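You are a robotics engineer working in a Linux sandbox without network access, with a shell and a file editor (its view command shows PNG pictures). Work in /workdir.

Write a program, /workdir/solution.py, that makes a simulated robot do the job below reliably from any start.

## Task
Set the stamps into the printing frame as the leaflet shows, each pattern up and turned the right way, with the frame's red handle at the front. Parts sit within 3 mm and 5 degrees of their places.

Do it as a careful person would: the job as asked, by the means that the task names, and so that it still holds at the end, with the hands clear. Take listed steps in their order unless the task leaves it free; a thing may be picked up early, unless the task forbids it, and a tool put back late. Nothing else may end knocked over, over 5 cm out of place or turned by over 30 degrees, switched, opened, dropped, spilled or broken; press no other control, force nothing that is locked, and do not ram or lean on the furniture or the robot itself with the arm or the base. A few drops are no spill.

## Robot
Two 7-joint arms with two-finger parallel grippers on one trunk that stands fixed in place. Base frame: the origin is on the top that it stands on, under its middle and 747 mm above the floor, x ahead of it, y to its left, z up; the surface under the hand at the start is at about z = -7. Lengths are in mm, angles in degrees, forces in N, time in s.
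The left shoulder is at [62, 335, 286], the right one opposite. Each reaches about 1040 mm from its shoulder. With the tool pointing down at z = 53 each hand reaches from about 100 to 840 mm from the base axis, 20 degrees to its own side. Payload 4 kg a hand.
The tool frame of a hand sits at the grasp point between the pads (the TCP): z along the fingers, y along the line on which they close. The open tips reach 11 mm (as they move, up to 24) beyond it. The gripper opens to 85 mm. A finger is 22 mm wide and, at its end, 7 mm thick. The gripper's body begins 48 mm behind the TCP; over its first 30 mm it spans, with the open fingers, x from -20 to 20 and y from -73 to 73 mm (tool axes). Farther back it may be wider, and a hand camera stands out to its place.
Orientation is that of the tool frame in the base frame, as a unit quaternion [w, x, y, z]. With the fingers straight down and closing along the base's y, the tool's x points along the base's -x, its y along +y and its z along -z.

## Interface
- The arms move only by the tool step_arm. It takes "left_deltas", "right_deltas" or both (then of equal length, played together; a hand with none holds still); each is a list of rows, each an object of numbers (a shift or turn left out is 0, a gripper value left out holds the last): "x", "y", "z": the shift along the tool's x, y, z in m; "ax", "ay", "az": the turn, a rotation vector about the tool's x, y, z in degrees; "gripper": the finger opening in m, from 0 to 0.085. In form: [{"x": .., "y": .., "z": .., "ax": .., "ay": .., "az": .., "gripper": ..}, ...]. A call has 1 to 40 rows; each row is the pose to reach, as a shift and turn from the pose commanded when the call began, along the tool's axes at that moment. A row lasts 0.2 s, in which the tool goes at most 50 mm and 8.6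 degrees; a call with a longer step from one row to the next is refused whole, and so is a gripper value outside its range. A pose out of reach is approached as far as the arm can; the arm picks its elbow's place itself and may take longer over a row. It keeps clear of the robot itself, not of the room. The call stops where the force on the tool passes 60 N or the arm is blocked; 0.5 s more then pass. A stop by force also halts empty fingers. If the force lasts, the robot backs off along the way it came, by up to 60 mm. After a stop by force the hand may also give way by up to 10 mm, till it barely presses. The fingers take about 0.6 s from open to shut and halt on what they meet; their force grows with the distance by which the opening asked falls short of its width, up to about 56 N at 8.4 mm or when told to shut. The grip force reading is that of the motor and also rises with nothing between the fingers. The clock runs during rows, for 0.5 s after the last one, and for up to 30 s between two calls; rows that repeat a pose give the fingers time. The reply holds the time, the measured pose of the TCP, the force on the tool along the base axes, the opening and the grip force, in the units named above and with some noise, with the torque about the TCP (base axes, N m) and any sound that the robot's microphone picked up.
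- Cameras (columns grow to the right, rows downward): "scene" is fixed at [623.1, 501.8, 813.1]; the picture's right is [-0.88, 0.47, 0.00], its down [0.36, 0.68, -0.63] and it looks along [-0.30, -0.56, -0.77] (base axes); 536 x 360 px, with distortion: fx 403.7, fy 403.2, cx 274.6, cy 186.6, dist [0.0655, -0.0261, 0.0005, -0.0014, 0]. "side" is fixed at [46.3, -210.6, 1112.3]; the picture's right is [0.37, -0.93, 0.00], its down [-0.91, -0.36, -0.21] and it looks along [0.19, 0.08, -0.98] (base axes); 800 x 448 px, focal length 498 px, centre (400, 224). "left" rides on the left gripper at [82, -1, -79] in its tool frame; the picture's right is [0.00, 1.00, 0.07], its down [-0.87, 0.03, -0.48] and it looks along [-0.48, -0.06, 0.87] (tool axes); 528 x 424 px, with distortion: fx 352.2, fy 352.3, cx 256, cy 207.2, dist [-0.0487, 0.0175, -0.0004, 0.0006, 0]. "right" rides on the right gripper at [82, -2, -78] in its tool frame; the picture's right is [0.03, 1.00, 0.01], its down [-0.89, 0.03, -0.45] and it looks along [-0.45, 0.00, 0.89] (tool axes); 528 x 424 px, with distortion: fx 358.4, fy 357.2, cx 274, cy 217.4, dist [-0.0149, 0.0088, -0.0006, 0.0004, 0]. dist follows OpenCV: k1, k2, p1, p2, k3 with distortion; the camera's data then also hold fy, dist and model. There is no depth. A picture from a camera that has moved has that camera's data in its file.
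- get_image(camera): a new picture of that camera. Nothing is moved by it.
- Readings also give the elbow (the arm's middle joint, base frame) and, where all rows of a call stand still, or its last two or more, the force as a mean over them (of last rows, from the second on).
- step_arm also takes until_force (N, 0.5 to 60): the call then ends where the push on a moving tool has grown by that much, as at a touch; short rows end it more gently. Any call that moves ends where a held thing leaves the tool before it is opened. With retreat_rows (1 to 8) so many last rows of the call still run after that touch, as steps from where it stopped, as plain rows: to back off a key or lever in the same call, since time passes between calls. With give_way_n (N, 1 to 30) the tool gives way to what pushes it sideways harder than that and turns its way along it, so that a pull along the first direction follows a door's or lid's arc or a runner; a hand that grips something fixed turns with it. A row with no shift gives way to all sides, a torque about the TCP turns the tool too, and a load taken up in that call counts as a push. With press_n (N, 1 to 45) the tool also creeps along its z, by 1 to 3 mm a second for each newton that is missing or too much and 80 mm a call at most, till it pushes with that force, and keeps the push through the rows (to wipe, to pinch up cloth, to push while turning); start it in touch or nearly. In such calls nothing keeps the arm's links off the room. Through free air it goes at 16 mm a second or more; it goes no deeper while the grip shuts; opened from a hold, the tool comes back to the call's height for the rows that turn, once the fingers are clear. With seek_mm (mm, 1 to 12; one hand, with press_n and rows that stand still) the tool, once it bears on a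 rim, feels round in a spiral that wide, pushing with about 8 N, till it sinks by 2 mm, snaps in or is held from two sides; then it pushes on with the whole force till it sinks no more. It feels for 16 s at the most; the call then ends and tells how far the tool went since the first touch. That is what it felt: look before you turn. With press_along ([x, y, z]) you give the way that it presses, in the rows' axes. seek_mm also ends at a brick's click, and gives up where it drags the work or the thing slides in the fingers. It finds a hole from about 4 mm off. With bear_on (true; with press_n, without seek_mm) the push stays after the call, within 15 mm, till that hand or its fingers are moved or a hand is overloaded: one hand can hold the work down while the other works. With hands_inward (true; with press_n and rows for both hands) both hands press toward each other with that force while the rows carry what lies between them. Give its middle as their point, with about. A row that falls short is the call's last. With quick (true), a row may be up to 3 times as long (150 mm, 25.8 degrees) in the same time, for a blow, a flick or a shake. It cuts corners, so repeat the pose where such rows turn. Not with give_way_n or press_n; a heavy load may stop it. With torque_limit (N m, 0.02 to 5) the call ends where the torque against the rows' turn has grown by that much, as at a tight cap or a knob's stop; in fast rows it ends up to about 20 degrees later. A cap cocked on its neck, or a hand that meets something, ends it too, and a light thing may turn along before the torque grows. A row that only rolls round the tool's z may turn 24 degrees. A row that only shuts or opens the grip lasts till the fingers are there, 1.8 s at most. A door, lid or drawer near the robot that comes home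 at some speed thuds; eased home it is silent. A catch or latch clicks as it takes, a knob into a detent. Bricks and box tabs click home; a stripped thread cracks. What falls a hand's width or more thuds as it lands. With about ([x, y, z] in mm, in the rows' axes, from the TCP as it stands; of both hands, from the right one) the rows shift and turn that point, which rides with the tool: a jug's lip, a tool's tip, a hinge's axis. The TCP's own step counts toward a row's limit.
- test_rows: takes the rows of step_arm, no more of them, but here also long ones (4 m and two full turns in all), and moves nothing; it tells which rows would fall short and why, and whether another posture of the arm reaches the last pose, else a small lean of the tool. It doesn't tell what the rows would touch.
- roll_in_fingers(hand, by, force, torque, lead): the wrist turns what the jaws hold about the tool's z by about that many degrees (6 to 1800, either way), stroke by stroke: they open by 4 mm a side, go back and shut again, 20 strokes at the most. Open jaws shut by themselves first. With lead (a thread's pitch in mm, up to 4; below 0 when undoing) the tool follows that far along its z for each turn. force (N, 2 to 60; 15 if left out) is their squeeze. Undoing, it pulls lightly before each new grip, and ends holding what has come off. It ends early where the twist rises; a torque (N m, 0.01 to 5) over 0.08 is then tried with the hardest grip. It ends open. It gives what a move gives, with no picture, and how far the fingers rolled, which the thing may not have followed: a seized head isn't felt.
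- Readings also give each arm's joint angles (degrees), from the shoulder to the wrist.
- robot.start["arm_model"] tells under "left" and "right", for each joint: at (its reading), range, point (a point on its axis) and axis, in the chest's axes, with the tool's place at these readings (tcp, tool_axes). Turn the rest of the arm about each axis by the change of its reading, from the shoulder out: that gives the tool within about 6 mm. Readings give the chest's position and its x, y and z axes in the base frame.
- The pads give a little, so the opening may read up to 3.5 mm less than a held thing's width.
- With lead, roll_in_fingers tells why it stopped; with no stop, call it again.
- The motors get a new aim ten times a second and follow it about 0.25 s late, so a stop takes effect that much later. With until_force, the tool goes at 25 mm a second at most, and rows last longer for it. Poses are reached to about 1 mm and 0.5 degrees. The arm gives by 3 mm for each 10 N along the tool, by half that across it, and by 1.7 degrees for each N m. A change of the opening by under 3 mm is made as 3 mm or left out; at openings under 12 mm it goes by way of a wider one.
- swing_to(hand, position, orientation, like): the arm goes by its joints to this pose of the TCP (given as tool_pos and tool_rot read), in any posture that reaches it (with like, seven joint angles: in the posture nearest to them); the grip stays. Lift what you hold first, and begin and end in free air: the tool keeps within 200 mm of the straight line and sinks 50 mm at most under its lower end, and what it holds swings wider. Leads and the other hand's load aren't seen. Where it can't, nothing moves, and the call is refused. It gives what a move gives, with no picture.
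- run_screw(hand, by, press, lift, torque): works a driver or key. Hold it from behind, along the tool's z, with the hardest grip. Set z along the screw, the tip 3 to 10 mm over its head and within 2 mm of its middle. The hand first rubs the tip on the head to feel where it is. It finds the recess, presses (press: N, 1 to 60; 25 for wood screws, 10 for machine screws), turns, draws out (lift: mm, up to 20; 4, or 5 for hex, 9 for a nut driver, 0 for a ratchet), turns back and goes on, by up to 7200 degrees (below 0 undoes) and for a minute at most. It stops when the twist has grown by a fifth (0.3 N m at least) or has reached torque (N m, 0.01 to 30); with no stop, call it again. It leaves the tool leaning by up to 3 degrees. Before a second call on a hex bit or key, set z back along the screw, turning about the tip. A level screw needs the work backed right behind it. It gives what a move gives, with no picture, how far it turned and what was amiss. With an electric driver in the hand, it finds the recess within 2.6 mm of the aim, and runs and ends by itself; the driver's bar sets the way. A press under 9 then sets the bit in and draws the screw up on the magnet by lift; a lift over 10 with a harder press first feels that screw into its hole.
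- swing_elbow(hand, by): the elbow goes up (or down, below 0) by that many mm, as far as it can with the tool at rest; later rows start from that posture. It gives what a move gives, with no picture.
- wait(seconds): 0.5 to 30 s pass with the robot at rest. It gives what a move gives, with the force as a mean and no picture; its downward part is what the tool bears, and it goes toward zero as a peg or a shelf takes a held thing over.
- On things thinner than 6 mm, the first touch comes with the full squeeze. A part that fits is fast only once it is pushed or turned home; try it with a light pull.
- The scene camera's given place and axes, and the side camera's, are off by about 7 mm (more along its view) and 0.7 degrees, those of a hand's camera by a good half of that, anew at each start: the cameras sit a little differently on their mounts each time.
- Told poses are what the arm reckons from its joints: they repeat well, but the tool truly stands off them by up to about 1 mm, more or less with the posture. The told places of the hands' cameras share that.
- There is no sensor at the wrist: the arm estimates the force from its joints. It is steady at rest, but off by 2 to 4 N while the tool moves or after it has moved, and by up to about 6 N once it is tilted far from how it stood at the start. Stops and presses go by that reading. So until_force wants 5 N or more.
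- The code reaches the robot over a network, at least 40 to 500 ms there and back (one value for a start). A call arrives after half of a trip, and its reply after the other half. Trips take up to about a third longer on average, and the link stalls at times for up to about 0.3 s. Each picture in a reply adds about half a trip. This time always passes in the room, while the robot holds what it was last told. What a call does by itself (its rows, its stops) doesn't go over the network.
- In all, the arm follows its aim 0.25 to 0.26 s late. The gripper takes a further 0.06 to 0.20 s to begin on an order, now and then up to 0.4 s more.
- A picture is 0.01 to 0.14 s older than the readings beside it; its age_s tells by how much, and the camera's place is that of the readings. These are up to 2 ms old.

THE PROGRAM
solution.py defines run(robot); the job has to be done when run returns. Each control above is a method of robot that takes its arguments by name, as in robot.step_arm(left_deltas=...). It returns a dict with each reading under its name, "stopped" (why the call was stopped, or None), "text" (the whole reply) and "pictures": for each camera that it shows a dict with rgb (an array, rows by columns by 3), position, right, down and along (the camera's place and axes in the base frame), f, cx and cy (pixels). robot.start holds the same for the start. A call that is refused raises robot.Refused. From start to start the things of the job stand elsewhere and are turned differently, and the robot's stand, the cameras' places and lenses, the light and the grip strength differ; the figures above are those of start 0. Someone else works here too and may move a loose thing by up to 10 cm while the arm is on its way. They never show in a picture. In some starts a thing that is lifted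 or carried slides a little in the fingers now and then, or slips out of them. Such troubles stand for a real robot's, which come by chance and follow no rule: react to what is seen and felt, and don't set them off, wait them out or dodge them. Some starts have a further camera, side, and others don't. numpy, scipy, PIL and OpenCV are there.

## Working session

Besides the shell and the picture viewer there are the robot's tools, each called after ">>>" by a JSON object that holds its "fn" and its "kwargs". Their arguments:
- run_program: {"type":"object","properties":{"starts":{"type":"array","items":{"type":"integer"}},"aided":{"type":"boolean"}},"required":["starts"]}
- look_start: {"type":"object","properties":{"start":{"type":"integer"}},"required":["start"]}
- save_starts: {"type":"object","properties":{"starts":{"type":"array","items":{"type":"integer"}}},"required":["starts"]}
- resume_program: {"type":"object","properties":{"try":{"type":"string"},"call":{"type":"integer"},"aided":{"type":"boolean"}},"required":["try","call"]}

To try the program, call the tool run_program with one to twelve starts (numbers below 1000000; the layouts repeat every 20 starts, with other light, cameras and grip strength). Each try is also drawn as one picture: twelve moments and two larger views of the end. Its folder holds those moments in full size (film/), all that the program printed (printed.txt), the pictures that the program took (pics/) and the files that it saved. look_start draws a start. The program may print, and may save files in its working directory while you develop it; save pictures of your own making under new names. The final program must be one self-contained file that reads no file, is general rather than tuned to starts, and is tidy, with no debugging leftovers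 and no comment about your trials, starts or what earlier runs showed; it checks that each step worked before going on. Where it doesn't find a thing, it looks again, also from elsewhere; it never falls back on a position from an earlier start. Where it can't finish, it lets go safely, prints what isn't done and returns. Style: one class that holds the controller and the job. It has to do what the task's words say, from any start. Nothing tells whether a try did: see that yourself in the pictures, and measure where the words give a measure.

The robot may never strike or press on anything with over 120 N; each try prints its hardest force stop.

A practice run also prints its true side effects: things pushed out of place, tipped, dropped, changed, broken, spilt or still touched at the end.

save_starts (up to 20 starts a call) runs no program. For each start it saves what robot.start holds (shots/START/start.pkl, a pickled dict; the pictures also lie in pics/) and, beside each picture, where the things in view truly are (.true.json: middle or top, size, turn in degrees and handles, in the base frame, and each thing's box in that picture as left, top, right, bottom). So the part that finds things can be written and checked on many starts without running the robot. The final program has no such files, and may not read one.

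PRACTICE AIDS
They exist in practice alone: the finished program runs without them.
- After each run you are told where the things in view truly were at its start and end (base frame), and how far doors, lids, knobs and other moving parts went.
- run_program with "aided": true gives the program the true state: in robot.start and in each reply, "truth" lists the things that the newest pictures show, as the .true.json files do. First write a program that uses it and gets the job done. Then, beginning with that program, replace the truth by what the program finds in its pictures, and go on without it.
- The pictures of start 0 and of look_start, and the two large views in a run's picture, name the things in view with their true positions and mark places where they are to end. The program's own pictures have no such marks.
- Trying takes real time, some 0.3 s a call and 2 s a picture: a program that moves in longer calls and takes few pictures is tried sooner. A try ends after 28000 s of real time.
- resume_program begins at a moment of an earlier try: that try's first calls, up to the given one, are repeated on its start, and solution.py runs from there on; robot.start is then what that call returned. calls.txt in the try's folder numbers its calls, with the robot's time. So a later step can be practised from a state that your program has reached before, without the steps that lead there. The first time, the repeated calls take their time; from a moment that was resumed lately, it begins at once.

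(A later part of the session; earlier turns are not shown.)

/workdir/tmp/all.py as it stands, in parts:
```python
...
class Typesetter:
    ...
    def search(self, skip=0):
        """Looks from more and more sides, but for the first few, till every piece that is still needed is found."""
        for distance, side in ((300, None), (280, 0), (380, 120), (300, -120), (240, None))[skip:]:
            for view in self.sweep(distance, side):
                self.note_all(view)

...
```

View /workdir/tmp/pv.png

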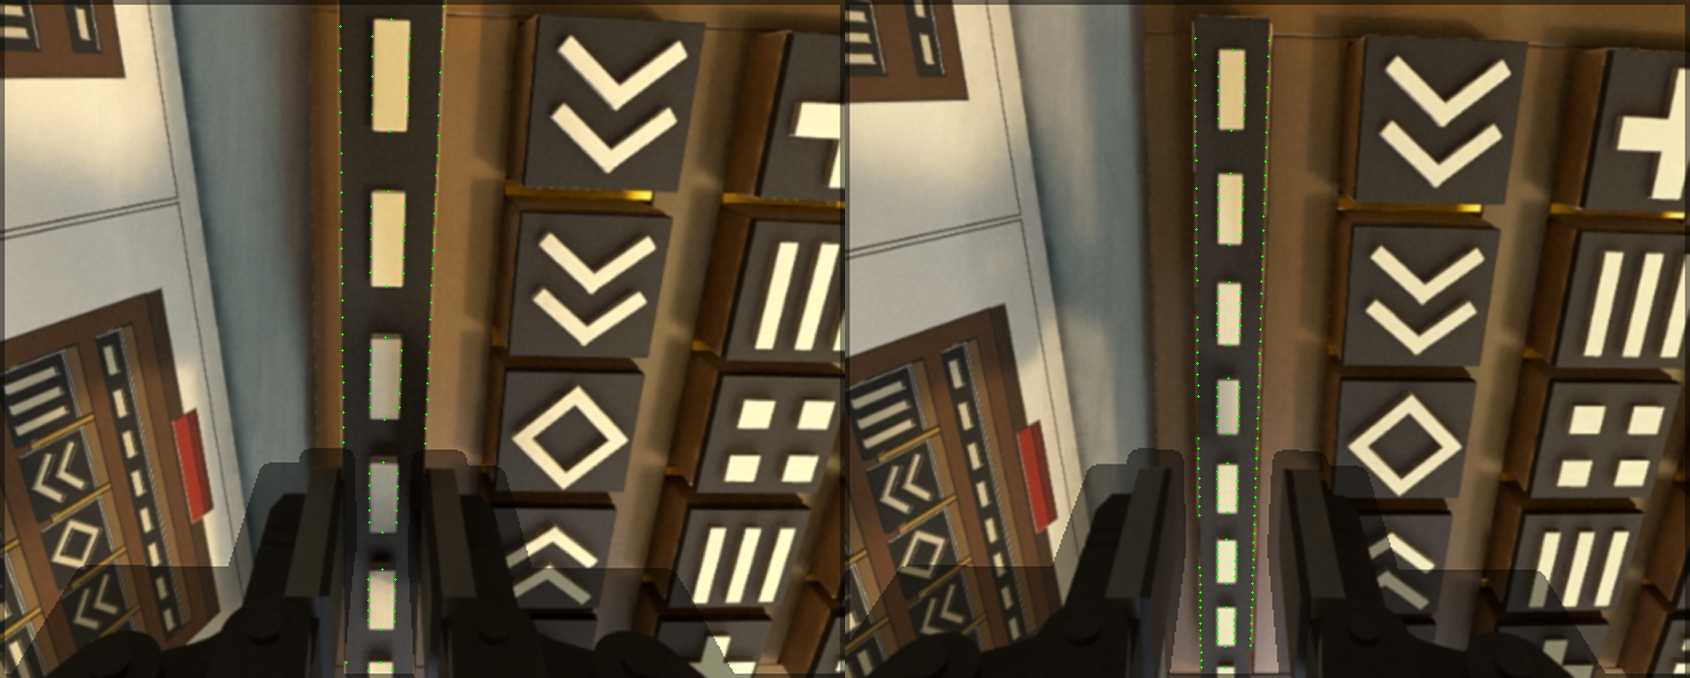

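```bash
cd /workdir/dev && cat > ins_stats.py <<'EOF'
import glob,re,sys,numpy as np
np.set_printoptions(precision=2,suppress=True,linewidth=170)
rows=[]
for f in sorted(sum([glob.glob(f'../runs/{int(r):03d}_start*/log.txt') for r in sys.argv[1:]],[])):
    L=open(f).read().split('\n'); kind=None
    for i,l in enumerate(L):
        if l.startswith('pick '): kind=l.split()[1]
        if l.startswith('WAYIN'):
            B=[]
            for m in L[i+1:]:
                if m.startswith(('WAYIN','insert','INSERTFAIL')): break
                B.append(m)
            ok=m.startswith('insert'); j=i+len(B)+1
            P=[b for b in B if 'until_force' in b]
            if not P: continue
            num=lambda b:(np.array(re.search(r'\(([-\d. ]+)\|',b).group(1).split(),float),np.array(re.search(r'e \[([-\d. ]+)\]',b).group(1).split(),float))
            goal=num(P[0])[0][2]; sc=float([x for x in L if x.startswith('MEASURE ')][0].split('] ')[1].split()[1]); goal-=8*sc-4.5
            last=num(P[-1]); h=last[0][2]+last[1][2]-goal
            fr=[x.split('[')[1][:-1] for x in (B if not ok else L[j:j+4]) if 'frame q' in x]
            gr=[x.split('[')[1][:-1] for x in B if 'grip q' in x or 'SLID' in x]
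            st=[x.split('[')[1][:-1] for x in L[j:j+5] if x.startswith(('seat','SEATBAD'))] if ok else []
            rows.append((f.split('/')[2],i,kind,ok,h,L[i-1].split('[')[-1][:-1],fr[:1],gr[:1],st[:1],num(P[0])[1]))
for st in (0,1):
    R=[r for r in rows if (r[2]=='strip')==st]; H=[r[4] for r in R if r[3]]
    print('strip' if st else 'stamp',len(R),'ok',len(H),np.percentile(H,[0,1,10,50,90,99,100]))
    for r in R:
        if not r[3] or r[4]>0.9: print('  ',*r[:4],'%.1f'%r[4],'| before',r[5],'| after',*r[6],'| grip',*r[7],'| seat',*r[8])
EOF
python ins_stats.py 12 13 14 15 16 17 22
```

```text
stamp 716 ok 476 [-1.44 -1.12 -0.82 -0.36  0.07  0.91  2.38]
   013_start10 224 cross True 1.0 | before 0.0 0.3 -0.1 0.0 0.1 -0.1 | after -1.9 1.2 0.1 -0.1 0.0 0.5 | grip | seat -0.0 -0.2 0.3 0.0 -0.0 -0.7
   013_start11 213 bar True 1.0 | before 0.0 0.2 0.0 -0.0 -0.1 0.0 | after -0.8 -0.5 -0.1 -0.1 -0.0 -0.2 | grip | seat 0.3 0.3 -0.1 0.0 -0.0 0.1
   013_start9 124 chevron False 6.9 | before -0.2 0.4 0.5 0.2 -0.3 0.0 | after -0.0 -0.0 -0.1 -0.0 -0.0 0.0 | grip -0.0 0.0 0.0 0.1 -0.0 -0.0 | seat
   016_start12 178 chevron False 27.9 | before 0.0 0.1 -0.1 0.1 0.1 0.0 | after -0.3 0.1 -0.1 -0.0 0.0 -0.0 | grip -0.0 -0.0 0.0 0.0 0.0 -0.0 | seat
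   016_start12 185 chevron False 27.9 | before -0.3 0.1 -0.1 -0.0 0.0 -0.0 | after 0.1 0.0 0.3 0.0 0.0 -0.0 | grip 0.0 0.0 0.0 0.0 -0.0 -0.0 | seat
   016_start12 192 chevron False 27.8 | before 0.1 0.0 0.3 0.0 0.0 -0.0 | after 0.1 -0.2 -0.2 0.0 -0.0 0.0 | grip -0.0 -0.0 -0.0 0.0 0.1 -0.0 | seat
   016_start12 199 chevron False 27.6 | before 0.1 -0.2 -0.2 0.0 -0.0 0.0 | after -0.2 0.1 0.1 -0.1 -0.0 -0.0 | grip 0.0 0.0 0.1 0.0 -0.1 -0.0 | seat
   016_start12 206 chevron False 27.7 | before -0.2 0.1 0.1 -0.1 -0.0 -0.0 | after | grip | seat
   016_start12 231 chevron False 27.8 | before 0.3 0.1 0.1 0.1 0.0 0.0 | after -0.2 -0.1 -0.1 -0.0 0.0 -0.0 | grip -0.1 -0.0 0.1 0.0 0.1 -0.0 | seat
   016_start12 238 chevron False 28.0 | before -0.2 -0.1 -0.1 -0.0 0.0 -0.0 | after 0.0 0.0 -0.1 0.0 -0.0 0.0 | grip 0.1 0.0 -0.1 0.0 -0.1 -0.0 | seat
   016_start12 245 chevron False 27.8 | before 0.0 0.0 -0.1 0.0 -0.0 0.0 | after 0.0 0.1 -0.0 -0.0 0.0 -0.0 | grip -0.0 0.0 0.1 0.0 0.0 -0.0 | seat
   016_start12 252 chevron False 27.8 | before 0.0 0.1 -0.0 -0.0 0.0 -0.0 | after 0.0 -0.0 -0.0 0.0 0.0 0.0 | grip 0.0 -0.0 -0.0 0.0 0.0 0.0 | seat
   016_start12 259 chevron False 27.8 | before 0.0 -0.0 -0.0 0.0 0.0 0.0 | after | grip | seat
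   016_start12 284 chevron False 27.6 | before 0.1 0.0 0.1 0.0 0.0 -0.0 | after -0.0 0.0 -0.0 -0.0 0.0 0.0 | grip -0.0 0.0 -0.0 0.0 0.1 -0.0 | seat
   016_start12 291 chevron False 27.7 | before -0.0 0.0 -0.0 -0.0 0.0 0.0 | after 0.0 0.1 -0.0 -0.0 -0.0 0.0 | grip -0.0 0.0 0.0 0.0 -0.0 -0.0 | seat
   016_start12 298 chevron False 28.3 | before 0.0 0.1 -0.0 -0.0 -0.0 0.0 | after -0.2 -0.2 0.0 0.0 -0.0 0.0 | grip 0.0 0.0 -0.1 0.0 0.1 -0.0 | seat
   016_start12 305 chevron False 28.5 | before -0.2 -0.2 0.0 0.0 -0.0 0.0 | after 0.1 0.0 0.1 -0.0 -0.0 -0.0 | grip -0.0 0.0 0.1 0.0 0.0 0.0 | seat
   016_start12 312 chevron False 27.9 | before 0.1 0.0 0.1 -0.0 -0.0 -0.0 | after | grip | seat
   016_start12 337 chevron False 27.6 | before 0.1 0.1 0.1 0.0 0.0 0.0 | after -0.2 -0.0 -0.1 -0.1 0.0 -0.0 | grip 0.0 -0.0 -0.0 0.0 0.0 -0.0 | seat
   016_start12 344 chevron False 27.5 | before -0.2 -0.0 -0.1 -0.1 0.0 -0.0 | after -0.0 -0.2 -0.1 0.0 -0.0 -0.0 | grip -0.0 0.0 0.0 0.0 0.0 -0.0 | seat
   016_start12 351 chevron False 27.6 | before -0.0 -0.2 -0.1 0.0 -0.0 -0.0 | after -0.1 -0.0 0.0 -0.0 -0.0 -0.0 | grip -0.0 0.0 -0.0 0.0 0.1 -0.0 | seat
   016_start12 358 chevron False 27.9 | before -0.1 -0.0 0.0 -0.0 -0.0 -0.0 | after 0.2 0.4 0.1 0.1 -0.0 0.0 | grip 0.0 0.0 -0.0 0.0 0.0 -0.0 | seat
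   016_start12 365 chevron False 27.7 | before 0.2 0.4 0.1 0.1 -0.0 0.0 | after | grip | seat
   016_start12 390 chevron False 27.5 | before -0.0 0.0 -0.2 -0.0 0.0 0.0 | after -0.1 -0.2 -0.0 -0.0 -0.1 -0.0 | grip -0.0 0.0 0.0 0.0 0.0 -0.0 | seat
   016_start12 397 chevron False 28.3 | before -0.1 -0.2 -0.0 -0.0 -0.1 -0.0 | after -0.1 -0.1 -0.1 -0.0 0.0 -0.0 | grip 0.0 0.0 -0.0 0.0 -0.0 -0.0 | seat
   016_start12 404 chevron False 28.5 | before -0.1 -0.1 -0.1 -0.0 0.0 -0.0 | after 0.3 0.1 0.4 0.0 -0.0 0.0 | grip 0.0 0.0 -0.0 0.0 0.0 -0.0 | seat
   016_start12 411 chevron False 27.5 | before 0.3 0.1 0.4 0.0 -0.0 0.0 | after -0.4 -0.0 0.1 -0.0 0.0 -0.0 | grip 0.0 -0.0 -0.0 0.0 -0.0 -0.0 | seat
   016_start12 418 chevron False 27.3 | before -0.4 -0.0 0.1 -0.0 0.0 -0.0 | after | grip | seat
   016_start12 443 chevron False 27.7 | before 0.1 -0.0 -0.3 0.0 -0.0 0.0 | after 0.2 -0.1 0.2 0.0 0.0 0.0 | grip 0.0 0.0 0.0 0.1 -0.0 -0.1 | seat
   016_start12 450 chevron False 27.3 | before 0.2 -0.1 0.2 0.0 0.0 0.0 | after 0.2 0.2 -0.1 -0.0 -0.0 -0.0 | grip -0.0 0.0 0.0 0.0 -0.0 -0.0 | seat
   016_start12 457 chevron False 27.6 | before 0.2 0.2 -0.1 -0.0 -0.0 -0.0 | after -0.0 -0.1 0.0 0.0 0.0 0.0 | grip -0.0 0.0 0.0 0.0 0.1 -0.0 | seat
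   016_start12 464 chevron False 27.6 | before -0.0 -0.1 0.0 0.0 0.0 0.0 | after 0.0 0.2 -0.1 -0.0 -0.0 0.0 | grip -0.0 0.0 0.0 0.0 0.0 0.0 | seat
   016_start12 471 chevron False 27.9 | before 0.0 0.2 -0.1 -0.0 -0.0 0.0 | after | grip | seat
   016_start12 496 chevron False 27.7 | before -0.0 -0.1 0.1 -0.0 0.0 0.0 | after -0.1 -0.1 0.0 0.0 -0.0 0.0 | grip -0.0 0.0 0.0 0.0 0.0 -0.0 | seat
   016_start12 503 chevron False 27.7 | before -0.1 -0.1 0.0 0.0 -0.0 0.0 | after -0.1 -0.0 -0.1 0.0 -0.0 -0.0 | grip -0.0 0.0 -0.0 0.0 0.1 -0.0 | seat
   016_start12 510 chevron False 27.9 | before -0.1 -0.0 -0.1 0.0 -0.0 -0.0 | after 0.1 -0.1 -0.0 -0.0 0.0 -0.0 | grip -0.0 0.0 0.0 0.0 -0.0 -0.0 | seat
   016_start12 517 chevron False 27.9 | before 0.1 -0.1 -0.0 -0.0 0.0 -0.0 | after 0.0 0.3 0.1 0.0 0.0 0.0 | grip 0.0 -0.0 -0.0 0.0 -0.0 -0.0 | seat
   016_start12 524 chevron False 27.8 | before 0.0 0.3 0.1 0.0 0.0 0.0 | after | grip | seat
   016_start12 549 chevron False 28.0 | before -0.0 -0.1 -0.2 -0.0 0.0 -0.0 | after -0.0 0.0 0.1 0.0 0.0 0.0 | grip 0.0 -0.0 -0.0 0.0 0.0 -0.0 | seat
   016_start12 556 chevron False 27.4 | before -0.0 0.0 0.1 0.0 0.0 0.0 | after -0.0 -0.1 0.0 -0.0 0.0 -0.0 | grip 0.0 -0.0 0.0 0.0 -0.0 -0.0 | seat
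   016_start12 563 chevron False 27.4 | before -0.0 -0.1 0.0 -0.0 0.0 -0.0 | after -0.1 0.0 0.0 -0.0 -0.0 0.0 | grip -0.0 0.0 0.1 0.0 0.1 -0.0 | seat
   016_start12 570 chevron False 27.9 | before -0.1 0.0 0.0 -0.0 -0.0 0.0 | after 0.1 0.1 -0.1 0.0 0.0 -0.0 | grip 0.0 -0.0 -0.0 0.0 0.0 -0.0 | seat
   016_start12 577 chevron False 27.6 | before 0.1 0.1 -0.1 0.0 0.0 -0.0 | after | grip | seat
   016_start12 602 chevron False 27.8 | before 0.1 -0.1 0.2 0.0 -0.0 0.0 | after 0.0 -0.0 -0.1 -0.0 -0.0 -0.0 | grip 0.0 -0.0 0.0 0.0 -0.0 -0.0 | seat
   016_start12 609 chevron False 27.4 | before 0.0 -0.0 -0.1 -0.0 -0.0 -0.0 | after -0.3 0.0 -0.1 -0.0 -0.0 0.0 | grip 0.0 -0.0 -0.0 -0.0 0.0 0.0 | seat
   016_start12 616 chevron False 27.7 | before -0.3 0.0 -0.1 -0.0 -0.0 0.0 | after 0.1 -0.2 0.1 0.0 0.0 0.0 | grip -0.0 0.0 0.0 0.0 0.1 -0.0 | seat
   016_start12 623 chevron False 27.4 | before 0.1 -0.2 0.1 0.0 0.0 0.0 | after 0.1 0.3 0.1 0.0 0.0 -0.0 | grip 0.0 0.0 -0.0 0.0 0.0 -0.0 | seat
   016_start12 630 chevron False 27.7 | before 0.1 0.3 0.1 0.0 0.0 -0.0 | after | grip | seat
   016_start12 655 chevron False 27.6 | before -0.2 -0.0 -0.2 -0.0 0.0 -0.0 | after -0.1 -0.3 0.2 0.0 0.0 -0.0 | grip 0.0 -0.0 -0.1 0.0 0.1 -0.0 | seat
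   016_start12 662 chevron False 27.7 | before -0.1 -0.3 0.2 0.0 0.0 -0.0 | after -0.1 0.0 -0.0 -0.1 -0.0 -0.0 | grip -0.0 -0.0 0.0 0.0 -0.0 -0.0 | seat
   016_start12 669 chevron False 27.7 | before -0.1 0.0 -0.0 -0.1 -0.0 -0.0 | after 0.2 -0.0 -0.1 0.0 0.0 -0.0 | grip -0.0 -0.0 -0.0 0.0 0.0 -0.0 | seat
   016_start12 676 chevron False 27.7 | before 0.2 -0.0 -0.1 0.0 0.0 -0.0 | after 0.2 0.0 -0.0 0.0 -0.0 0.0 | grip -0.0 0.0 0.0 0.0 -0.0 -0.0 | seat
   016_start12 683 chevron False 27.8 | before 0.2 0.0 -0.0 0.0 -0.0 0.0 | after | grip | seat
   016_start12 708 chevron False 27.9 | before -0.1 -0.0 0.0 0.0 -0.0 0.0 | after -0.1 0.1 0.1 -0.1 0.0 -0.0 | grip 0.1 -0.0 -0.1 0.0 -0.1 -0.0 | seat
   016_start12 715 chevron False 27.8 | before -0.1 0.1 0.1 -0.1 0.0 -0.0 | after -0.1 0.0 -0.2 0.0 -0.0 0.0 | grip 0.0 0.0 0.0 0.0 -0.0 -0.0 | seat
   016_start12 722 chevron False 27.8 | before -0.1 0.0 -0.2 0.0 -0.0 0.0 | after 0.1 0.4 0.2 0.0 0.0 -0.0 | grip 0.1 0.0 -0.1 0.0 -0.0 -0.0 | seat
   016_start12 729 chevron False 27.5 | before 0.1 0.4 0.2 0.0 0.0 -0.0 | after 0.0 -0.4 -0.1 0.0 0.0 -0.0 | grip -0.1 0.0 0.1 0.0 0.0 -0.0 | seat
   016_start12 736 chevron False 27.8 | before 0.0 -0.4 -0.1 0.0 0.0 -0.0 | after | grip | seat
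   016_start12 761 chevron False 27.6 | before -0.2 -0.1 0.1 0.0 -0.0 0.0 | after 0.3 0.2 -0.1 -0.0 0.0 -0.0 | grip 0.0 -0.0 -0.0 0.0 0.0 -0.0 | seat
   016_start12 768 chevron False 27.7 | before 0.3 0.2 -0.1 -0.0 0.0 -0.0 | after 0.0 -0.1 -0.1 -0.0 -0.0 0.0 | grip -0.1 0.0 0.0 0.0 0.1 0.0 | seat
   016_start12 775 chevron False 27.9 | before 0.0 -0.1 -0.1 -0.0 -0.0 0.0 | after -0.1 -0.0 0.1 -0.0 -0.0 0.0 | grip -0.0 0.0 0.0 0.0 0.1 -0.0 | seat
   016_start12 782 chevron False 28.2 | before -0.1 -0.0 0.1 -0.0 -0.0 0.0 | after -0.1 -0.1 -0.1 0.0 0.0 -0.0 | grip -0.0 0.0 0.0 0.0 0.0 -0.0 | seat
   016_start12 789 chevron False 28.0 | before -0.1 -0.1 -0.1 0.0 0.0 -0.0 | after | grip | seat
   016_start12 814 chevron False 28.0 | before 0.1 0.1 0.0 -0.0 -0.0 -0.0 | after 0.1 0.1 0.0 -0.0 0.0 -0.0 | grip 0.0 0.0 -0.0 0.1 0.0 -0.1 | seat
   016_start12 821 chevron False 27.3 | before 0.1 0.1 0.0 -0.0 0.0 -0.0 | after -0.1 -0.0 -0.0 0.0 -0.0 0.0 | grip -0.0 0.0 0.0 0.0 0.0 -0.0 | seat
   016_start12 828 chevron False 27.5 | before -0.1 -0.0 -0.0 0.0 -0.0 0.0 | after 0.1 0.2 -0.1 -0.0 0.1 -0.0 | grip 0.0 0.0 -0.0 0.0 0.0 -0.0 | seat
   016_start12 835 chevron False 27.9 | before 0.1 0.2 -0.1 -0.0 0.1 -0.0 | after -0.1 -0.2 0.2 0.0 -0.1 0.0 | grip 0.0 -0.0 -0.0 0.0 -0.1 -0.0 | seat
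   016_start12 842 chevron False 27.5 | before -0.1 -0.2 0.2 0.0 -0.1 0.0 | after | grip | seat
   016_start12 867 chevron False 28.1 | before 0.1 -0.1 -0.2 -0.0 0.0 0.0 | after -0.1 0.1 -0.1 0.0 -0.0 -0.0 | grip 0.0 -0.0 -0.1 -0.0 0.1 0.0 | seat
   016_start12 874 chevron False 27.8 | before -0.1 0.1 -0.1 0.0 -0.0 -0.0 | after -0.1 0.2 0.2 -0.0 -0.0 0.0 | grip 0.0 -0.0 0.1 0.0 -0.0 -0.0 | seat
   016_start12 881 chevron False 27.6 | before -0.1 0.2 0.2 -0.0 -0.0 0.0 | after 0.0 -0.2 -0.0 0.0 -0.0 -0.0 | grip -0.0 0.0 -0.0 0.0 0.1 -0.0 | seat
   016_start12 888 chevron False 27.6 | before 0.0 -0.2 -0.0 0.0 -0.0 -0.0 | after 0.2 0.0 -0.2 0.1 -0.0 0.0 | grip 0.1 0.0 0.1 0.1 -0.2 -0.0 | seat
   016_start12 895 chevron False 28.7 | before 0.2 0.0 -0.2 0.1 -0.0 0.0 | after | grip | seat
   016_start12 920 chevron False 27.8 | before -0.1 -0.2 0.1 -0.1 -0.0 -0.0 | after -0.1 0.2 0.2 0.0 0.0 -0.0 | grip 0.0 -0.0 -0.0 0.0 -0.0 -0.0 | seat
   016_start12 927 chevron False 27.7 | before -0.1 0.2 0.2 0.0 0.0 -0.0 | after -0.0 0.1 -0.1 -0.0 -0.0 0.0 | grip -0.0 0.0 0.0 0.0 0.0 -0.0 | seat
   016_start12 934 chevron False 27.9 | before -0.0 0.1 -0.1 -0.0 -0.0 0.0 | after 0.2 -0.1 -0.1 0.0 -0.0 0.0 | grip 0.0 -0.0 -0.0 -0.0 0.0 -0.0 | seat
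   016_start12 941 chevron False 28.1 | before 0.2 -0.1 -0.1 0.0 -0.0 0.0 | after -0.2 -0.0 0.2 -0.0 0.0 0.0 | grip -0.0 0.0 0.0 -0.0 0.0 -0.0 | seat
   016_start12 948 chevron False 27.6 | before -0.2 -0.0 0.2 -0.0 0.0 0.0 | after | grip | seat
   016_start12 973 chevron False 28.2 | before -0.2 0.1 -0.1 0.0 -0.0 0.0 | after 0.2 0.0 0.0 -0.0 -0.0 -0.0 | grip -0.0 0.0 0.0 0.0 -0.0 -0.0 | seat
   016_start12 980 chevron False 27.9 | before 0.2 0.0 0.0 -0.0 -0.0 -0.0 | after 0.2 -0.1 -0.1 0.0 0.0 0.0 | grip 0.0 0.0 -0.0 0.0 0.1 0.0 | seat
   016_start12 987 chevron False 27.7 | before 0.2 -0.1 -0.1 0.0 0.0 0.0 | after -0.0 -0.1 0.2 -0.1 -0.0 -0.0 | grip -0.0 0.0 0.1 0.0 0.0 -0.0 | seat
   016_start12 994 chevron False 27.7 | before -0.0 -0.1 0.2 -0.1 -0.0 -0.0 | after -0.2 0.3 -0.1 0.1 -0.0 0.0 | grip -0.0 0.0 0.0 0.0 0.0 -0.0 | seat
   016_start12 1001 chevron False 28.0 | before -0.2 0.3 -0.1 0.1 -0.0 0.0 | after | grip | seat
   016_start12 1026 chevron False 27.9 | before -0.0 -0.2 0.0 -0.0 -0.0 0.0 | after 0.1 0.1 -0.1 0.0 0.0 -0.0 | grip 0.1 0.0 -0.0 0.0 -0.0 0.0 | seat
   016_start12 1033 chevron False 28.1 | before 0.1 0.1 -0.1 0.0 0.0 -0.0 | after -0.3 0.1 0.2 0.0 0.0 0.0 | grip -0.0 0.0 0.1 0.0 0.0 0.0 | seat
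   016_start12 1040 chevron False 28.6 | before -0.3 0.1 0.2 0.0 0.0 0.0 | after 0.5 -0.0 -0.1 -0.0 -0.0 -0.0 | grip 0.0 0.0 0.1 0.0 -0.2 -0.0 | seat
   016_start12 1047 chevron False 28.2 | before 0.5 -0.0 -0.1 -0.0 -0.0 -0.0 | after -0.1 0.0 0.0 -0.0 0.0 0.0 | grip 0.0 0.0 -0.0 0.0 -0.0 -0.0 | seat
   016_start12 1054 chevron False 28.2 | before -0.1 0.0 0.0 -0.0 0.0 0.0 | after | grip | seat
   016_start12 1079 chevron False 27.7 | before -0.2 0.1 -0.1 0.0 0.0 0.0 | after -0.1 -0.3 0.0 -0.0 0.0 -0.0 | grip 0.0 -0.0 -0.0 0.0 0.0 -0.0 | seat
   016_start12 1086 chevron False 27.6 | before -0.1 -0.3 0.0 -0.0 0.0 -0.0 | after 0.0 -0.1 0.2 0.0 -0.0 -0.0 | grip 0.0 0.0 -0.0 0.0 0.0 -0.0 | seat
   016_start12 1093 chevron False 27.6 | before 0.0 -0.1 0.2 0.0 -0.0 -0.0 | after 0.0 0.3 -0.1 -0.0 0.0 0.0 | grip -0.0 0.0 0.1 0.0 0.0 -0.0 | seat
   016_start12 1100 chevron False 27.3 | before 0.0 0.3 -0.1 -0.0 0.0 0.0 | after 0.2 -0.2 -0.1 -0.0 -0.0 -0.0 | grip 0.0 0.0 -0.0 0.0 0.0 -0.0 | seat
   016_start12 1107 chevron False 28.2 | before 0.2 -0.2 -0.1 -0.0 -0.0 -0.0 | after | grip | seat
   016_start12 1132 chevron False 27.8 | before -0.2 -0.0 -0.0 0.0 -0.0 0.0 | after -0.1 0.0 -0.1 0.0 0.0 -0.0 | grip 0.0 -0.0 -0.0 0.1 0.0 -0.1 | seat
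   016_start12 1139 chevron False 27.8 | before -0.1 0.0 -0.1 0.0 0.0 -0.0 | after 0.2 0.1 0.2 -0.0 0.0 -0.0 | grip -0.0 0.0 0.0 0.0 0.0 -0.0 | seat
   016_start12 1146 chevron False 28.0 | before 0.2 0.1 0.2 -0.0 0.0 -0.0 | after -0.1 -0.1 0.0 0.0 -0.0 0.0 | grip 0.0 0.0 -0.0 0.0 0.0 -0.0 | seat
   016_start12 1153 chevron False 27.8 | before -0.1 -0.1 0.0 0.0 -0.0 0.0 | after 0.1 0.1 0.1 0.0 0.0 0.0 | grip 0.0 0.0 -0.0 0.0 0.0 -0.0 | seat
   016_start12 1160 chevron False 27.5 | before 0.1 0.1 0.1 0.0 0.0 0.0 | after | grip | seat
   016_start12 1185 chevron False 28.3 | before -0.2 -0.3 -0.4 0.0 0.0 -0.0 | after 0.1 0.4 0.2 -0.1 -0.0 -0.0 | grip 0.0 0.0 -0.0 0.0 -0.0 -0.0 | seat
   016_start12 1192 chevron False 28.0 | before 0.1 0.4 0.2 -0.1 -0.0 -0.0 | after -0.0 -0.2 0.2 -0.0 -0.0 -0.0 | grip -0.0 -0.0 0.0 0.0 0.1 -0.0 | seat
   016_start12 1199 chevron False 27.8 | before -0.0 -0.2 0.2 -0.0 -0.0 -0.0 | after 0.2 -0.1 -0.1 0.0 -0.0 0.0 | grip -0.0 0.0 0.0 0.0 0.0 -0.0 | seat
   016_start12 1206 chevron False 27.6 | before 0.2 -0.1 -0.1 0.0 -0.0 0.0 | after -0.2 0.3 0.1 0.0 0.0 -0.0 | grip -0.0 0.0 0.0 0.0 0.1 -0.0 | seat
   016_start12 1213 chevron False 27.6 | before -0.2 0.3 0.1 0.0 0.0 -0.0 | after | grip | seat
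   016_start12 1238 chevron False 27.9 | before -0.0 -0.1 -0.3 0.0 -0.0 0.0 | after 0.1 -0.0 0.2 -0.0 0.0 -0.0 | grip 0.0 0.0 -0.1 0.0 0.1 -0.0 | seat
   016_start12 1245 chevron False 27.8 | before 0.1 -0.0 0.2 -0.0 0.0 -0.0 | after 0.1 -0.1 -0.0 0.0 0.0 -0.0 | grip -0.0 0.0 0.0 0.0 0.0 -0.0 | seat
   016_start12 1252 chevron False 27.8 | before 0.1 -0.1 -0.0 0.0 0.0 -0.0 | after -0.2 0.1 -0.1 0.0 0.0 -0.0 | grip 0.0 0.0 0.0 0.0 -0.1 -0.0 | seat
   016_start12 1259 chevron False 28.0 | before -0.2 0.1 -0.1 0.0 0.0 -0.0 | after -0.0 -0.0 -0.0 -0.0 -0.0 0.0 | grip -0.1 0.0 0.0 0.0 0.1 -0.0 | seat
< truncated lines 109-147 >
... -0.0 -0.0 0.0 | grip 0.0 0.0 -0.1 0.0 0.0 -0.0 | seat
   016_start12 1683 chevron False 27.9 | before -0.0 -0.2 0.2 -0.0 -0.0 0.0 | after -0.0 0.2 -0.1 0.0 0.0 -0.0 | grip -0.1 0.0 0.0 0.0 0.1 -0.0 | seat
   016_start12 1690 chevron False 27.8 | before -0.0 0.2 -0.1 0.0 0.0 -0.0 | after | grip | seat
   016_start12 1715 chevron False 27.7 | before -0.1 -0.1 -0.1 0.0 -0.0 0.0 | after -0.2 -0.2 0.1 -0.1 0.0 -0.0 | grip 0.0 -0.0 -0.0 0.0 0.0 -0.0 | seat
   016_start12 1722 chevron False 28.6 | before -0.2 -0.2 0.1 -0.1 0.0 -0.0 | after 0.1 -0.2 -0.0 0.0 -0.0 0.0 | grip 0.1 0.0 0.1 0.0 -0.5 -0.0 | seat
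   016_start12 1729 chevron False 27.9 | before 0.1 -0.2 -0.0 0.0 -0.0 0.0 | after 0.1 0.2 0.2 0.0 0.0 0.0 | grip -0.0 0.0 0.0 0.0 0.1 -0.0 | seat
   016_start12 1736 chevron False 27.7 | before 0.1 0.2 0.2 0.0 0.0 0.0 | after -0.2 -0.1 -0.0 -0.0 -0.0 -0.0 | grip 0.1 0.0 -0.1 0.0 0.0 -0.0 | seat
   016_start12 1743 chevron False 28.4 | before -0.2 -0.1 -0.0 -0.0 -0.0 -0.0 | after | grip | seat
   016_start12 1768 chevron False 27.8 | before 0.4 0.2 0.0 0.0 -0.0 0.1 | after -0.2 -0.1 -0.2 -0.0 0.0 -0.0 | grip -0.1 0.0 0.1 -0.0 0.1 0.0 | seat
   016_start12 1775 chevron False 27.8 | before -0.2 -0.1 -0.2 -0.0 0.0 -0.0 | after 0.0 0.2 -0.1 0.0 -0.0 0.0 | grip 0.0 0.0 -0.1 0.0 0.1 0.0 | seat
   016_start12 1782 chevron False 27.6 | before 0.0 0.2 -0.1 0.0 -0.0 0.0 | after -0.1 -0.4 0.1 -0.0 0.0 -0.0 | grip 0.0 0.0 0.1 0.0 -0.0 -0.1 | seat
   016_start12 1789 chevron False 27.9 | before -0.1 -0.4 0.1 -0.0 0.0 -0.0 | after -0.0 0.2 0.0 0.1 0.0 0.0 | grip -0.1 0.0 0.1 0.1 0.1 -0.1 | seat
   016_start12 1796 chevron False 27.9 | before -0.0 0.2 0.0 0.1 0.0 0.0 | after | grip | seat
   016_start12 1821 chevron False 28.2 | before 0.1 -0.1 0.0 -0.1 -0.0 0.0 | after 0.0 0.4 0.1 -0.0 -0.0 -0.0 | grip 0.0 0.0 -0.0 0.1 0.1 -0.1 | seat
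   016_start12 1828 chevron False 27.9 | before 0.0 0.4 0.1 -0.0 -0.0 -0.0 | after -0.1 -0.3 0.0 0.1 -0.0 -0.0 | grip -0.0 0.0 -0.0 0.0 0.1 -0.0 | seat
   016_start12 1835 chevron False 27.9 | before -0.1 -0.3 0.0 0.1 -0.0 -0.0 | after -0.1 0.0 0.2 -0.0 0.0 0.0 | grip 0.0 -0.0 0.0 0.0 0.0 -0.0 | seat
   016_start12 1842 chevron False 27.6 | before -0.1 0.0 0.2 -0.0 0.0 0.0 | after 0.1 0.2 -0.1 -0.0 0.0 -0.0 | grip -0.0 -0.0 -0.0 0.0 0.0 -0.0 | seat
   016_start12 1849 chevron False 27.6 | before 0.1 0.2 -0.1 -0.0 0.0 -0.0 | after | grip | seat
   016_start12 1874 chevron False 27.8 | before -0.0 -0.3 -0.1 -0.0 0.0 0.0 | after -0.1 0.0 -0.0 0.0 -0.0 -0.0 | grip 0.0 0.0 -0.0 0.1 0.0 -0.1 | seat
   016_start12 1881 chevron False 27.6 | before -0.1 0.0 -0.0 0.0 -0.0 -0.0 | after 0.0 0.1 0.1 -0.0 0.0 0.0 | grip 0.0 0.0 -0.0 0.0 -0.0 -0.0 | seat
   016_start12 1888 chevron False 27.5 | before 0.0 0.1 0.1 -0.0 0.0 0.0 | after 0.1 -0.1 -0.3 -0.0 0.0 -0.0 | grip -0.0 -0.0 0.0 0.0 0.1 -0.0 | seat
   016_start12 1895 chevron False 28.2 | before 0.1 -0.1 -0.3 -0.0 0.0 -0.0 | after 0.2 0.3 0.0 -0.0 0.0 0.0 | grip 0.0 0.0 -0.0 0.0 0.0 -0.0 | seat
   016_start12 1902 chevron False 27.8 | before 0.2 0.3 0.0 -0.0 0.0 0.0 | after | grip | seat
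   016_start12 1927 chevron False 27.9 | before -0.2 -0.2 0.1 0.0 -0.0 -0.0 | after -0.0 0.1 -0.2 0.0 0.0 -0.0 | grip -0.0 -0.0 -0.0 0.0 0.1 -0.0 | seat
   016_start12 1934 chevron False 27.8 | before -0.0 0.1 -0.2 0.0 0.0 -0.0 | after -0.1 0.1 0.0 0.0 0.0 0.0 | grip -0.0 0.0 0.0 0.0 0.0 -0.0 | seat
   016_start12 1941 chevron False 28.1 | before -0.1 0.1 0.0 0.0 0.0 0.0 | after 0.1 0.2 0.3 -0.0 -0.0 -0.0 | grip -0.0 0.0 0.0 0.0 0.1 -0.0 | seat
   016_start12 1948 chevron False 27.8 | before 0.1 0.2 0.3 -0.0 -0.0 -0.0 | after 0.1 -0.3 -0.3 0.0 0.0 0.0 | grip 0.0 0.0 -0.0 0.0 -0.0 -0.0 | seat
   016_start12 1955 chevron False 27.9 | before 0.1 -0.3 -0.3 0.0 0.0 0.0 | after | grip | seat
   016_start12 1980 chevron False 27.8 | before -0.1 0.0 0.0 0.0 0.0 0.0 | after 0.0 0.1 0.2 -0.0 -0.0 -0.0 | grip 0.1 0.0 -0.0 0.1 0.0 -0.1 | seat
   016_start12 1987 chevron False 27.6 | before 0.0 0.1 0.2 -0.0 -0.0 -0.0 | after -0.2 -0.2 -0.1 -0.0 -0.0 -0.0 | grip -0.0 0.0 0.0 0.0 -0.0 -0.0 | seat
   016_start12 1994 chevron False 27.7 | before -0.2 -0.2 -0.1 -0.0 -0.0 -0.0 | after 0.0 0.2 -0.0 0.0 0.0 0.0 | grip -0.0 0.0 -0.0 0.0 0.2 0.0 | seat
   016_start12 2001 chevron False 27.7 | before 0.0 0.2 -0.0 0.0 0.0 0.0 | after 0.1 -0.1 -0.1 -0.0 0.0 -0.0 | grip -0.1 0.0 0.1 0.0 0.0 -0.0 | seat
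   016_start12 2008 chevron False 28.1 | before 0.1 -0.1 -0.1 -0.0 0.0 -0.0 | after | grip | seat
   016_start12 2033 chevron False 27.9 | before -0.1 0.2 0.1 0.1 -0.0 -0.1 | after -0.0 -0.0 0.1 -0.0 0.0 0.1 | grip 0.0 0.0 0.0 0.1 0.0 -0.1 | seat
   016_start12 2040 chevron False 27.6 | before -0.0 -0.0 0.1 -0.0 0.0 0.1 | after 0.0 0.0 -0.0 0.0 -0.0 0.0 | grip 0.1 0.0 -0.1 0.0 -0.0 -0.0 | seat
   016_start12 2047 chevron False 27.8 | before 0.0 0.0 -0.0 0.0 -0.0 0.0 | after 0.1 0.1 -0.1 -0.0 -0.0 -0.0 | grip -0.0 0.0 0.1 0.0 -0.0 -0.0 | seat
   016_start12 2054 chevron False 27.8 | before 0.1 0.1 -0.1 -0.0 -0.0 -0.0 | after -0.1 0.0 0.0 -0.0 0.0 -0.0 | grip -0.0 0.0 -0.0 -0.0 0.1 0.0 | seat
   016_start12 2061 chevron False 27.9 | before -0.1 0.0 0.0 -0.0 0.0 -0.0 | after | grip | seat
   016_start12 2086 chevron False 28.1 | before 0.0 -0.3 -0.1 0.0 0.0 0.0 | after 0.1 0.0 0.1 -0.0 -0.0 0.0 | grip -0.0 0.0 0.0 0.0 0.0 -0.0 | seat
   016_start12 2093 chevron False 27.7 | before 0.1 0.0 0.1 -0.0 -0.0 0.0 | after -0.0 0.2 0.0 -0.0 0.0 -0.0 | grip 0.0 0.0 -0.0 0.0 -0.0 -0.0 | seat
   016_start12 2100 chevron False 27.8 | before -0.0 0.2 0.0 -0.0 0.0 -0.0 | after 0.1 -0.2 -0.1 0.0 -0.0 0.0 | grip -0.0 0.0 -0.0 0.0 0.1 -0.0 | seat
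   016_start12 2107 chevron False 27.9 | before 0.1 -0.2 -0.1 0.0 -0.0 0.0 | after 0.0 -0.1 -0.0 0.0 0.0 -0.0 | grip -0.0 0.0 0.0 0.0 0.0 0.0 | seat
   016_start12 2114 chevron False 27.7 | before 0.0 -0.1 -0.0 0.0 0.0 -0.0 | after | grip | seat
   016_start12 2139 chevron False 27.5 | before -0.1 0.1 0.1 0.0 -0.0 0.0 | after 0.1 0.1 -0.1 -0.0 0.0 0.0 | grip 0.0 -0.0 -0.0 0.1 -0.1 -0.1 | seat
   016_start12 2146 chevron False 27.9 | before 0.1 0.1 -0.1 -0.0 0.0 0.0 | after 0.0 -0.0 0.3 0.0 -0.0 -0.0 | grip -0.0 0.0 0.0 0.0 -0.0 -0.0 | seat
   016_start12 2153 chevron False 27.7 | before 0.0 -0.0 0.3 0.0 -0.0 -0.0 | after 0.1 -0.1 -0.1 -0.0 -0.0 0.0 | grip 0.0 -0.0 -0.0 0.0 0.0 -0.0 | seat
   016_start12 2160 chevron False 28.0 | before 0.1 -0.1 -0.1 -0.0 -0.0 0.0 | after -0.1 0.1 -0.2 -0.0 0.0 -0.0 | grip 0.0 -0.0 0.0 0.0 -0.0 -0.0 | seat
   016_start12 2167 chevron False 27.9 | before -0.1 0.1 -0.2 -0.0 0.0 -0.0 | after | grip | seat
   016_start12 2192 chevron False 27.7 | before 0.2 0.0 0.2 0.1 -0.0 0.0 | after -0.2 -0.1 -0.2 -0.0 0.0 -0.0 | grip 0.0 0.0 -0.0 0.0 0.0 -0.0 | seat
   016_start12 2199 chevron False 27.8 | before -0.2 -0.1 -0.2 -0.0 0.0 -0.0 | after -0.1 -0.1 -0.0 -0.0 0.0 -0.0 | grip -0.0 0.0 0.0 0.0 0.0 -0.0 | seat
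   016_start12 2206 chevron False 28.4 | before -0.1 -0.1 -0.0 -0.0 0.0 -0.0 | after 0.1 0.3 0.2 0.0 -0.1 0.0 | grip 0.3 0.0 0.2 0.0 -1.1 -0.0 | seat
   016_start12 2213 chevron False 27.6 | before 0.1 0.3 0.2 0.0 -0.1 0.0 | after 0.2 -0.1 -0.1 -0.0 -0.0 0.0 | grip 0.0 0.0 0.0 0.0 -0.0 -0.0 | seat
   016_start12 2220 chevron False 27.9 | before 0.2 -0.1 -0.1 -0.0 -0.0 0.0 | after | grip | seat
   016_start12 2245 chevron False 28.0 | before -0.2 -0.2 0.0 0.0 0.0 0.0 | after -0.1 -0.0 -0.2 0.0 -0.0 -0.0 | grip 0.1 -0.0 -0.1 0.0 -0.0 -0.0 | seat
   016_start12 2252 chevron False 28.8 | before -0.1 -0.0 -0.2 0.0 -0.0 -0.0 | after 0.3 0.1 0.3 0.0 0.0 0.0 | grip 0.1 0.0 0.1 0.0 -0.3 -0.0 | seat
   016_start12 2259 chevron False 27.8 | before 0.3 0.1 0.3 0.0 0.0 0.0 | after -0.2 0.1 0.0 -0.0 -0.0 -0.0 | grip -0.0 0.0 -0.0 0.0 0.1 -0.0 | seat
   016_start12 2266 chevron False 27.8 | before -0.2 0.1 0.0 -0.0 -0.0 -0.0 | after 0.3 -0.1 0.1 -0.0 -0.0 0.0 | grip 0.0 0.0 0.0 -0.0 -0.0 0.0 | seat
   016_start12 2273 chevron False 27.6 | before 0.3 -0.1 0.1 -0.0 -0.0 0.0 | after | grip | seat
   016_start12 2298 chevron False 27.9 | before -0.2 0.1 -0.3 0.0 -0.0 0.0 | after -0.0 -0.1 0.1 -0.1 0.1 -0.0 | grip 0.1 -0.0 -0.0 0.0 -0.1 -0.1 | seat
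   016_start12 2305 chevron False 28.1 | before -0.0 -0.1 0.1 -0.1 0.1 -0.0 | after -0.1 0.3 0.1 0.0 -0.0 -0.0 | grip 0.0 -0.0 -0.0 0.0 0.0 -0.0 | seat
   016_start12 2312 chevron False 27.9 | before -0.1 0.3 0.1 0.0 -0.0 -0.0 | after 0.1 -0.1 0.1 -0.0 0.0 0.0 | grip 0.0 0.0 0.0 0.0 -0.0 -0.0 | seat
   016_start12 2319 chevron False 27.5 | before 0.1 -0.1 0.1 -0.0 0.0 0.0 | after -0.0 0.1 -0.1 -0.0 -0.0 0.0 | grip -0.0 -0.0 0.0 0.0 0.0 -0.0 | seat
   016_start12 2326 chevron False 27.7 | before -0.0 0.1 -0.1 -0.0 -0.0 0.0 | after | grip | seat
   016_start12 2351 chevron False 28.1 | before -0.0 0.0 -0.2 -0.0 -0.0 -0.0 | after 0.0 -0.2 0.3 0.0 0.0 0.0 | grip 0.0 -0.0 -0.1 0.0 0.0 -0.0 | seat
   016_start12 2358 chevron False 28.3 | before 0.0 -0.2 0.3 0.0 0.0 0.0 | after -0.0 -0.1 -0.0 0.0 -0.0 -0.0 | grip -0.0 -0.0 0.0 0.0 0.0 -0.0 | seat
   016_start12 2365 chevron False 27.8 | before -0.0 -0.1 -0.0 0.0 -0.0 -0.0 | after -0.1 0.2 -0.1 -0.0 0.0 -0.0 | grip -0.0 0.0 0.0 0.0 0.0 -0.0 | seat
   016_start12 2372 chevron False 27.7 | before -0.1 0.2 -0.1 -0.0 0.0 -0.0 | after 0.1 0.1 -0.1 0.0 0.0 0.0 | grip -0.0 -0.0 0.0 -0.0 0.0 -0.0 | seat
   016_start12 2379 chevron False 27.8 | before 0.1 0.1 -0.1 0.0 0.0 0.0 | after | grip | seat
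   016_start12 2404 chevron False 27.5 | before 0.2 -0.2 -0.0 -0.0 -0.0 0.0 | after -0.1 0.1 0.1 0.0 0.0 -0.0 | grip -0.0 -0.0 0.0 0.0 0.0 0.0 | seat
   016_start12 2411 chevron False 27.8 | before -0.1 0.1 0.1 0.0 0.0 -0.0 | after 0.1 -0.1 0.2 0.0 0.0 0.0 | grip 0.0 0.0 0.0 0.0 -0.0 -0.0 | seat
   016_start12 2418 chevron False 27.6 | before 0.1 -0.1 0.2 0.0 0.0 0.0 | after -0.1 -0.0 -0.2 -0.0 -0.0 -0.0 | grip -0.0 0.0 0.0 0.0 -0.0 -0.0 | seat
   016_start12 2425 chevron False 27.9 | before -0.1 -0.0 -0.2 -0.0 -0.0 -0.0 | after 0.0 -0.1 -0.0 0.0 0.0 0.0 | grip -0.0 0.0 0.0 0.0 -0.0 -0.0 | seat
   016_start12 2432 chevron False 27.8 | before 0.0 -0.1 -0.0 0.0 0.0 0.0 | after | grip | seat
   016_start12 2457 chevron False 27.8 | before -0.1 0.2 0.0 -0.0 0.0 -0.0 | after 0.1 -0.0 0.1 0.0 -0.0 0.0 | grip 0.0 0.0 0.0 0.0 -0.0 -0.0 | seat
   016_start12 2464 chevron False 27.7 | before 0.1 -0.0 0.1 0.0 -0.0 0.0 | after -0.0 0.2 -0.2 0.0 -0.0 0.0 | grip 0.0 -0.0 -0.0 0.0 0.0 -0.0 | seat
   016_start12 2471 chevron False 27.7 | before -0.0 0.2 -0.2 0.0 -0.0 0.0 | after 0.0 -0.0 0.1 -0.0 0.0 0.0 | grip 0.0 0.0 0.0 0.0 -0.0 -0.0 | seat
   016_start12 2478 chevron False 27.8 | before 0.0 -0.0 0.1 -0.0 0.0 0.0 | after -0.0 -0.4 0.0 0.0 0.0 0.0 | grip -0.0 0.0 -0.0 0.0 0.1 -0.0 | seat
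   016_start12 2485 chevron False 27.6 | before -0.0 -0.4 0.0 0.0 0.0 0.0 | after | grip | seat
   016_start12 2510 chevron False 27.7 | before -0.0 0.4 0.0 -0.0 -0.0 0.0 | after 0.0 -0.3 -0.3 -0.0 0.0 -0.0 | grip -0.0 0.0 0.0 0.0 0.2 -0.0 | seat
   016_start12 2517 chevron False 28.1 | before 0.0 -0.3 -0.3 -0.0 0.0 -0.0 | after 0.1 0.3 0.1 0.0 -0.0 0.0 | grip 0.0 0.0 -0.0 0.0 -0.0 -0.0 | seat
   016_start12 2524 chevron False 27.8 | before 0.1 0.3 0.1 0.0 -0.0 0.0 | after -0.2 -0.2 0.3 -0.0 -0.0 0.0 | grip -0.0 -0.0 -0.0 0.0 0.0 0.0 | seat
   016_start12 2531 chevron False 28.2 | before -0.2 -0.2 0.3 -0.0 -0.0 0.0 | after 0.1 0.1 -0.2 0.0 0.0 0.0 | grip 0.3 0.0 0.2 0.0 -1.0 -0.0 | seat
   016_start12 2538 chevron False 27.8 | before 0.1 0.1 -0.2 0.0 0.0 0.0 | after | grip | seat
   016_start12 2563 chevron False 27.8 | before -0.1 0.1 -0.0 -0.0 -0.0 -0.0 | after 0.2 -0.0 0.1 -0.0 -0.0 0.0 | grip 0.1 -0.0 -0.1 0.0 -0.0 -0.0 | seat
   016_start12 2570 chevron False 27.9 | before 0.2 -0.0 0.1 -0.0 -0.0 0.0 | after -0.2 -0.1 -0.2 -0.0 0.0 -0.0 | grip 0.0 0.0 -0.0 0.0 0.0 -0.0 | seat
   016_start12 2577 chevron False 28.1 | before -0.2 -0.1 -0.2 -0.0 0.0 -0.0 | after 0.0 -0.2 0.3 0.0 0.0 0.0 | grip -0.0 0.0 0.1 0.0 -0.0 -0.0 | seat
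   016_start12 2584 chevron False 27.3 | before 0.0 -0.2 0.3 0.0 0.0 0.0 | after -0.3 0.1 -0.3 -0.1 0.0 -0.0 | grip -0.0 0.0 0.0 0.0 0.0 -0.0 | seat
   016_start12 2591 chevron False 28.6 | before -0.3 0.1 -0.3 -0.1 0.0 -0.0 | after | grip | seat
   016_start12 2616 chevron False 28.4 | before 0.1 0.2 0.1 0.1 -0.0 0.0 | after -0.0 0.1 0.1 0.0 -0.0 0.0 | grip 0.1 0.0 0.0 0.1 -0.3 -0.1 | seat
   016_start12 2623 chevron False 27.8 | before -0.0 0.1 0.1 0.0 -0.0 0.0 | after 0.2 -0.1 0.1 -0.0 -0.0 -0.0 | grip 0.1 0.0 0.2 0.1 -0.7 -0.1 | seat
   016_start12 2630 chevron False 28.1 | before 0.2 -0.1 0.1 -0.0 -0.0 -0.0 | after -0.1 -0.3 0.1 0.0 0.0 0.0 | grip 0.0 0.0 0.1 0.0 -0.1 -0.0 | seat
   016_start12 2637 chevron False 28.1 | before -0.1 -0.3 0.1 0.0 0.0 0.0 | after 0.2 0.4 -0.2 -0.0 0.0 -0.0 | grip -0.0 0.0 0.0 0.0 0.1 -0.0 | seat
   016_start12 2644 chevron False 28.2 | before 0.2 0.4 -0.2 -0.0 0.0 -0.0 | after | grip | seat
   016_start14 290 cross True 1.1 | before 0.2 -0.0 -0.0 0.0 -0.3 -0.1 | after 0.3 -0.3 -0.1 0.0 -0.0 -0.0 | grip | seat -0.4 0.2 -0.3 -0.0 -0.0 -0.0
   016_start15 120 chevron False 2.9 | before 0.6 -0.1 0.0 0.1 0.1 -0.0 | after -0.1 0.8 -0.0 -0.0 -0.0 -0.2 | grip 1.6 0.1 -1.5 -0.1 0.7 -0.1 | seat
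   016_start15 129 chevron True 1.8 | before -0.1 0.8 -0.0 -0.0 -0.0 -0.2 | after -0.1 0.9 -0.1 0.0 -0.0 -0.1 | grip | seat -0.4 -0.4 -0.2 0.0 0.0 -0.4
   022_start23 93 chevron False 6.0 | before 0.2 0.3 0.2 -0.0 0.0 0.1 | after -1.6 -1.9 -0.2 -0.1 0.1 0.7 | grip -0.0 0.0 0.0 0.0 0.1 -0.0 | seat
   022_start23 388 diamond True 2.4 | before -0.1 -0.1 0.1 0.1 -0.2 0.0 | after 0.2 -1.5 -0.2 -0.0 0.1 -0.1 | grip | seat 0.1 0.3 0.4 -0.0 -0.0 0.3
   022_start32 273 cross False 7.0 | before -0.2 -0.7 0.9 0.1 -0.2 -0.2 | after 0.2 0.6 -0.7 -0.1 -0.1 0.2 | grip -0.0 -0.0 -0.0 -0.0 0.0 -0.0 | seat
   022_start32 326 diamond False 6.6 | before -0.0 -0.1 0.1 -0.1 0.1 -0.1 | after -0.4 0.5 0.1 0.0 0.0 0.0 | grip -0.0 0.1 -0.1 0.0 0.0 -0.0 | seat
strip 63 ok 58 [-1.7  -1.62 -1.36 -0.8  -0.05  1.72  1.84]
   012_start2 448 strip False 4.4 | before 0.5 -0.0 -0.4 0.3 0.1 0.2 | after -0.1 -0.1 0.0 -0.0 0.0 -0.0 | grip -0.5 0.1 -0.4 0.1 1.8 0.1 | seat
   013_start1 521 strip False 7.0 | before 0.3 0.1 0.2 -0.1 0.2 0.1 | after 0.1 0.3 -0.1 0.0 -0.0 0.0 | grip 0.0 0.0 0.0 0.1 0.1 0.1 | seat
   013_start11 425 strip False 2.9 | before 0.5 0.1 0.3 -0.2 0.0 0.1 | after -0.2 0.6 -0.0 -0.1 0.0 0.1 | grip 0.3 -0.0 0.1 -0.0 -1.5 -0.2 | seat
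   022_start23 537 strip False 5.4 | before -0.1 -0.1 0.4 -0.3 0.1 0.2 | after -1.2 0.1 0.0 0.0 -0.0 -0.5 | grip -0.1 -0.0 0.3 0.0 0.3 0.0 | seat
   022_start31 430 strip True 1.8 | before -0.6 -0.3 0.8 0.1 0.0 0.0 | after 0.2 0.1 -0.5 0.1 0.0 -0.1 | grip | seat 1.0 -0.2 -1.6 0.0 -0.0 0.0
   022_start31 452 strip False 6.2 | before -0.7 0.5 0.2 0.2 0.2 0.1 | after 0.3 0.0 -0.2 -0.0 0.0 -0.0 | grip -0.0 -0.0 0.1 -0.0 0.1 -0.1 | seat
   022_start34 452 strip True 1.6 | before -0.5 -0.8 0.4 0.1 0.0 -0.0 | after -0.1 0.1 0.1 0.1 -0.0 0.0 | grip | seat -0.3 0.1 -2.4 0.0 0.0 -0.0
```

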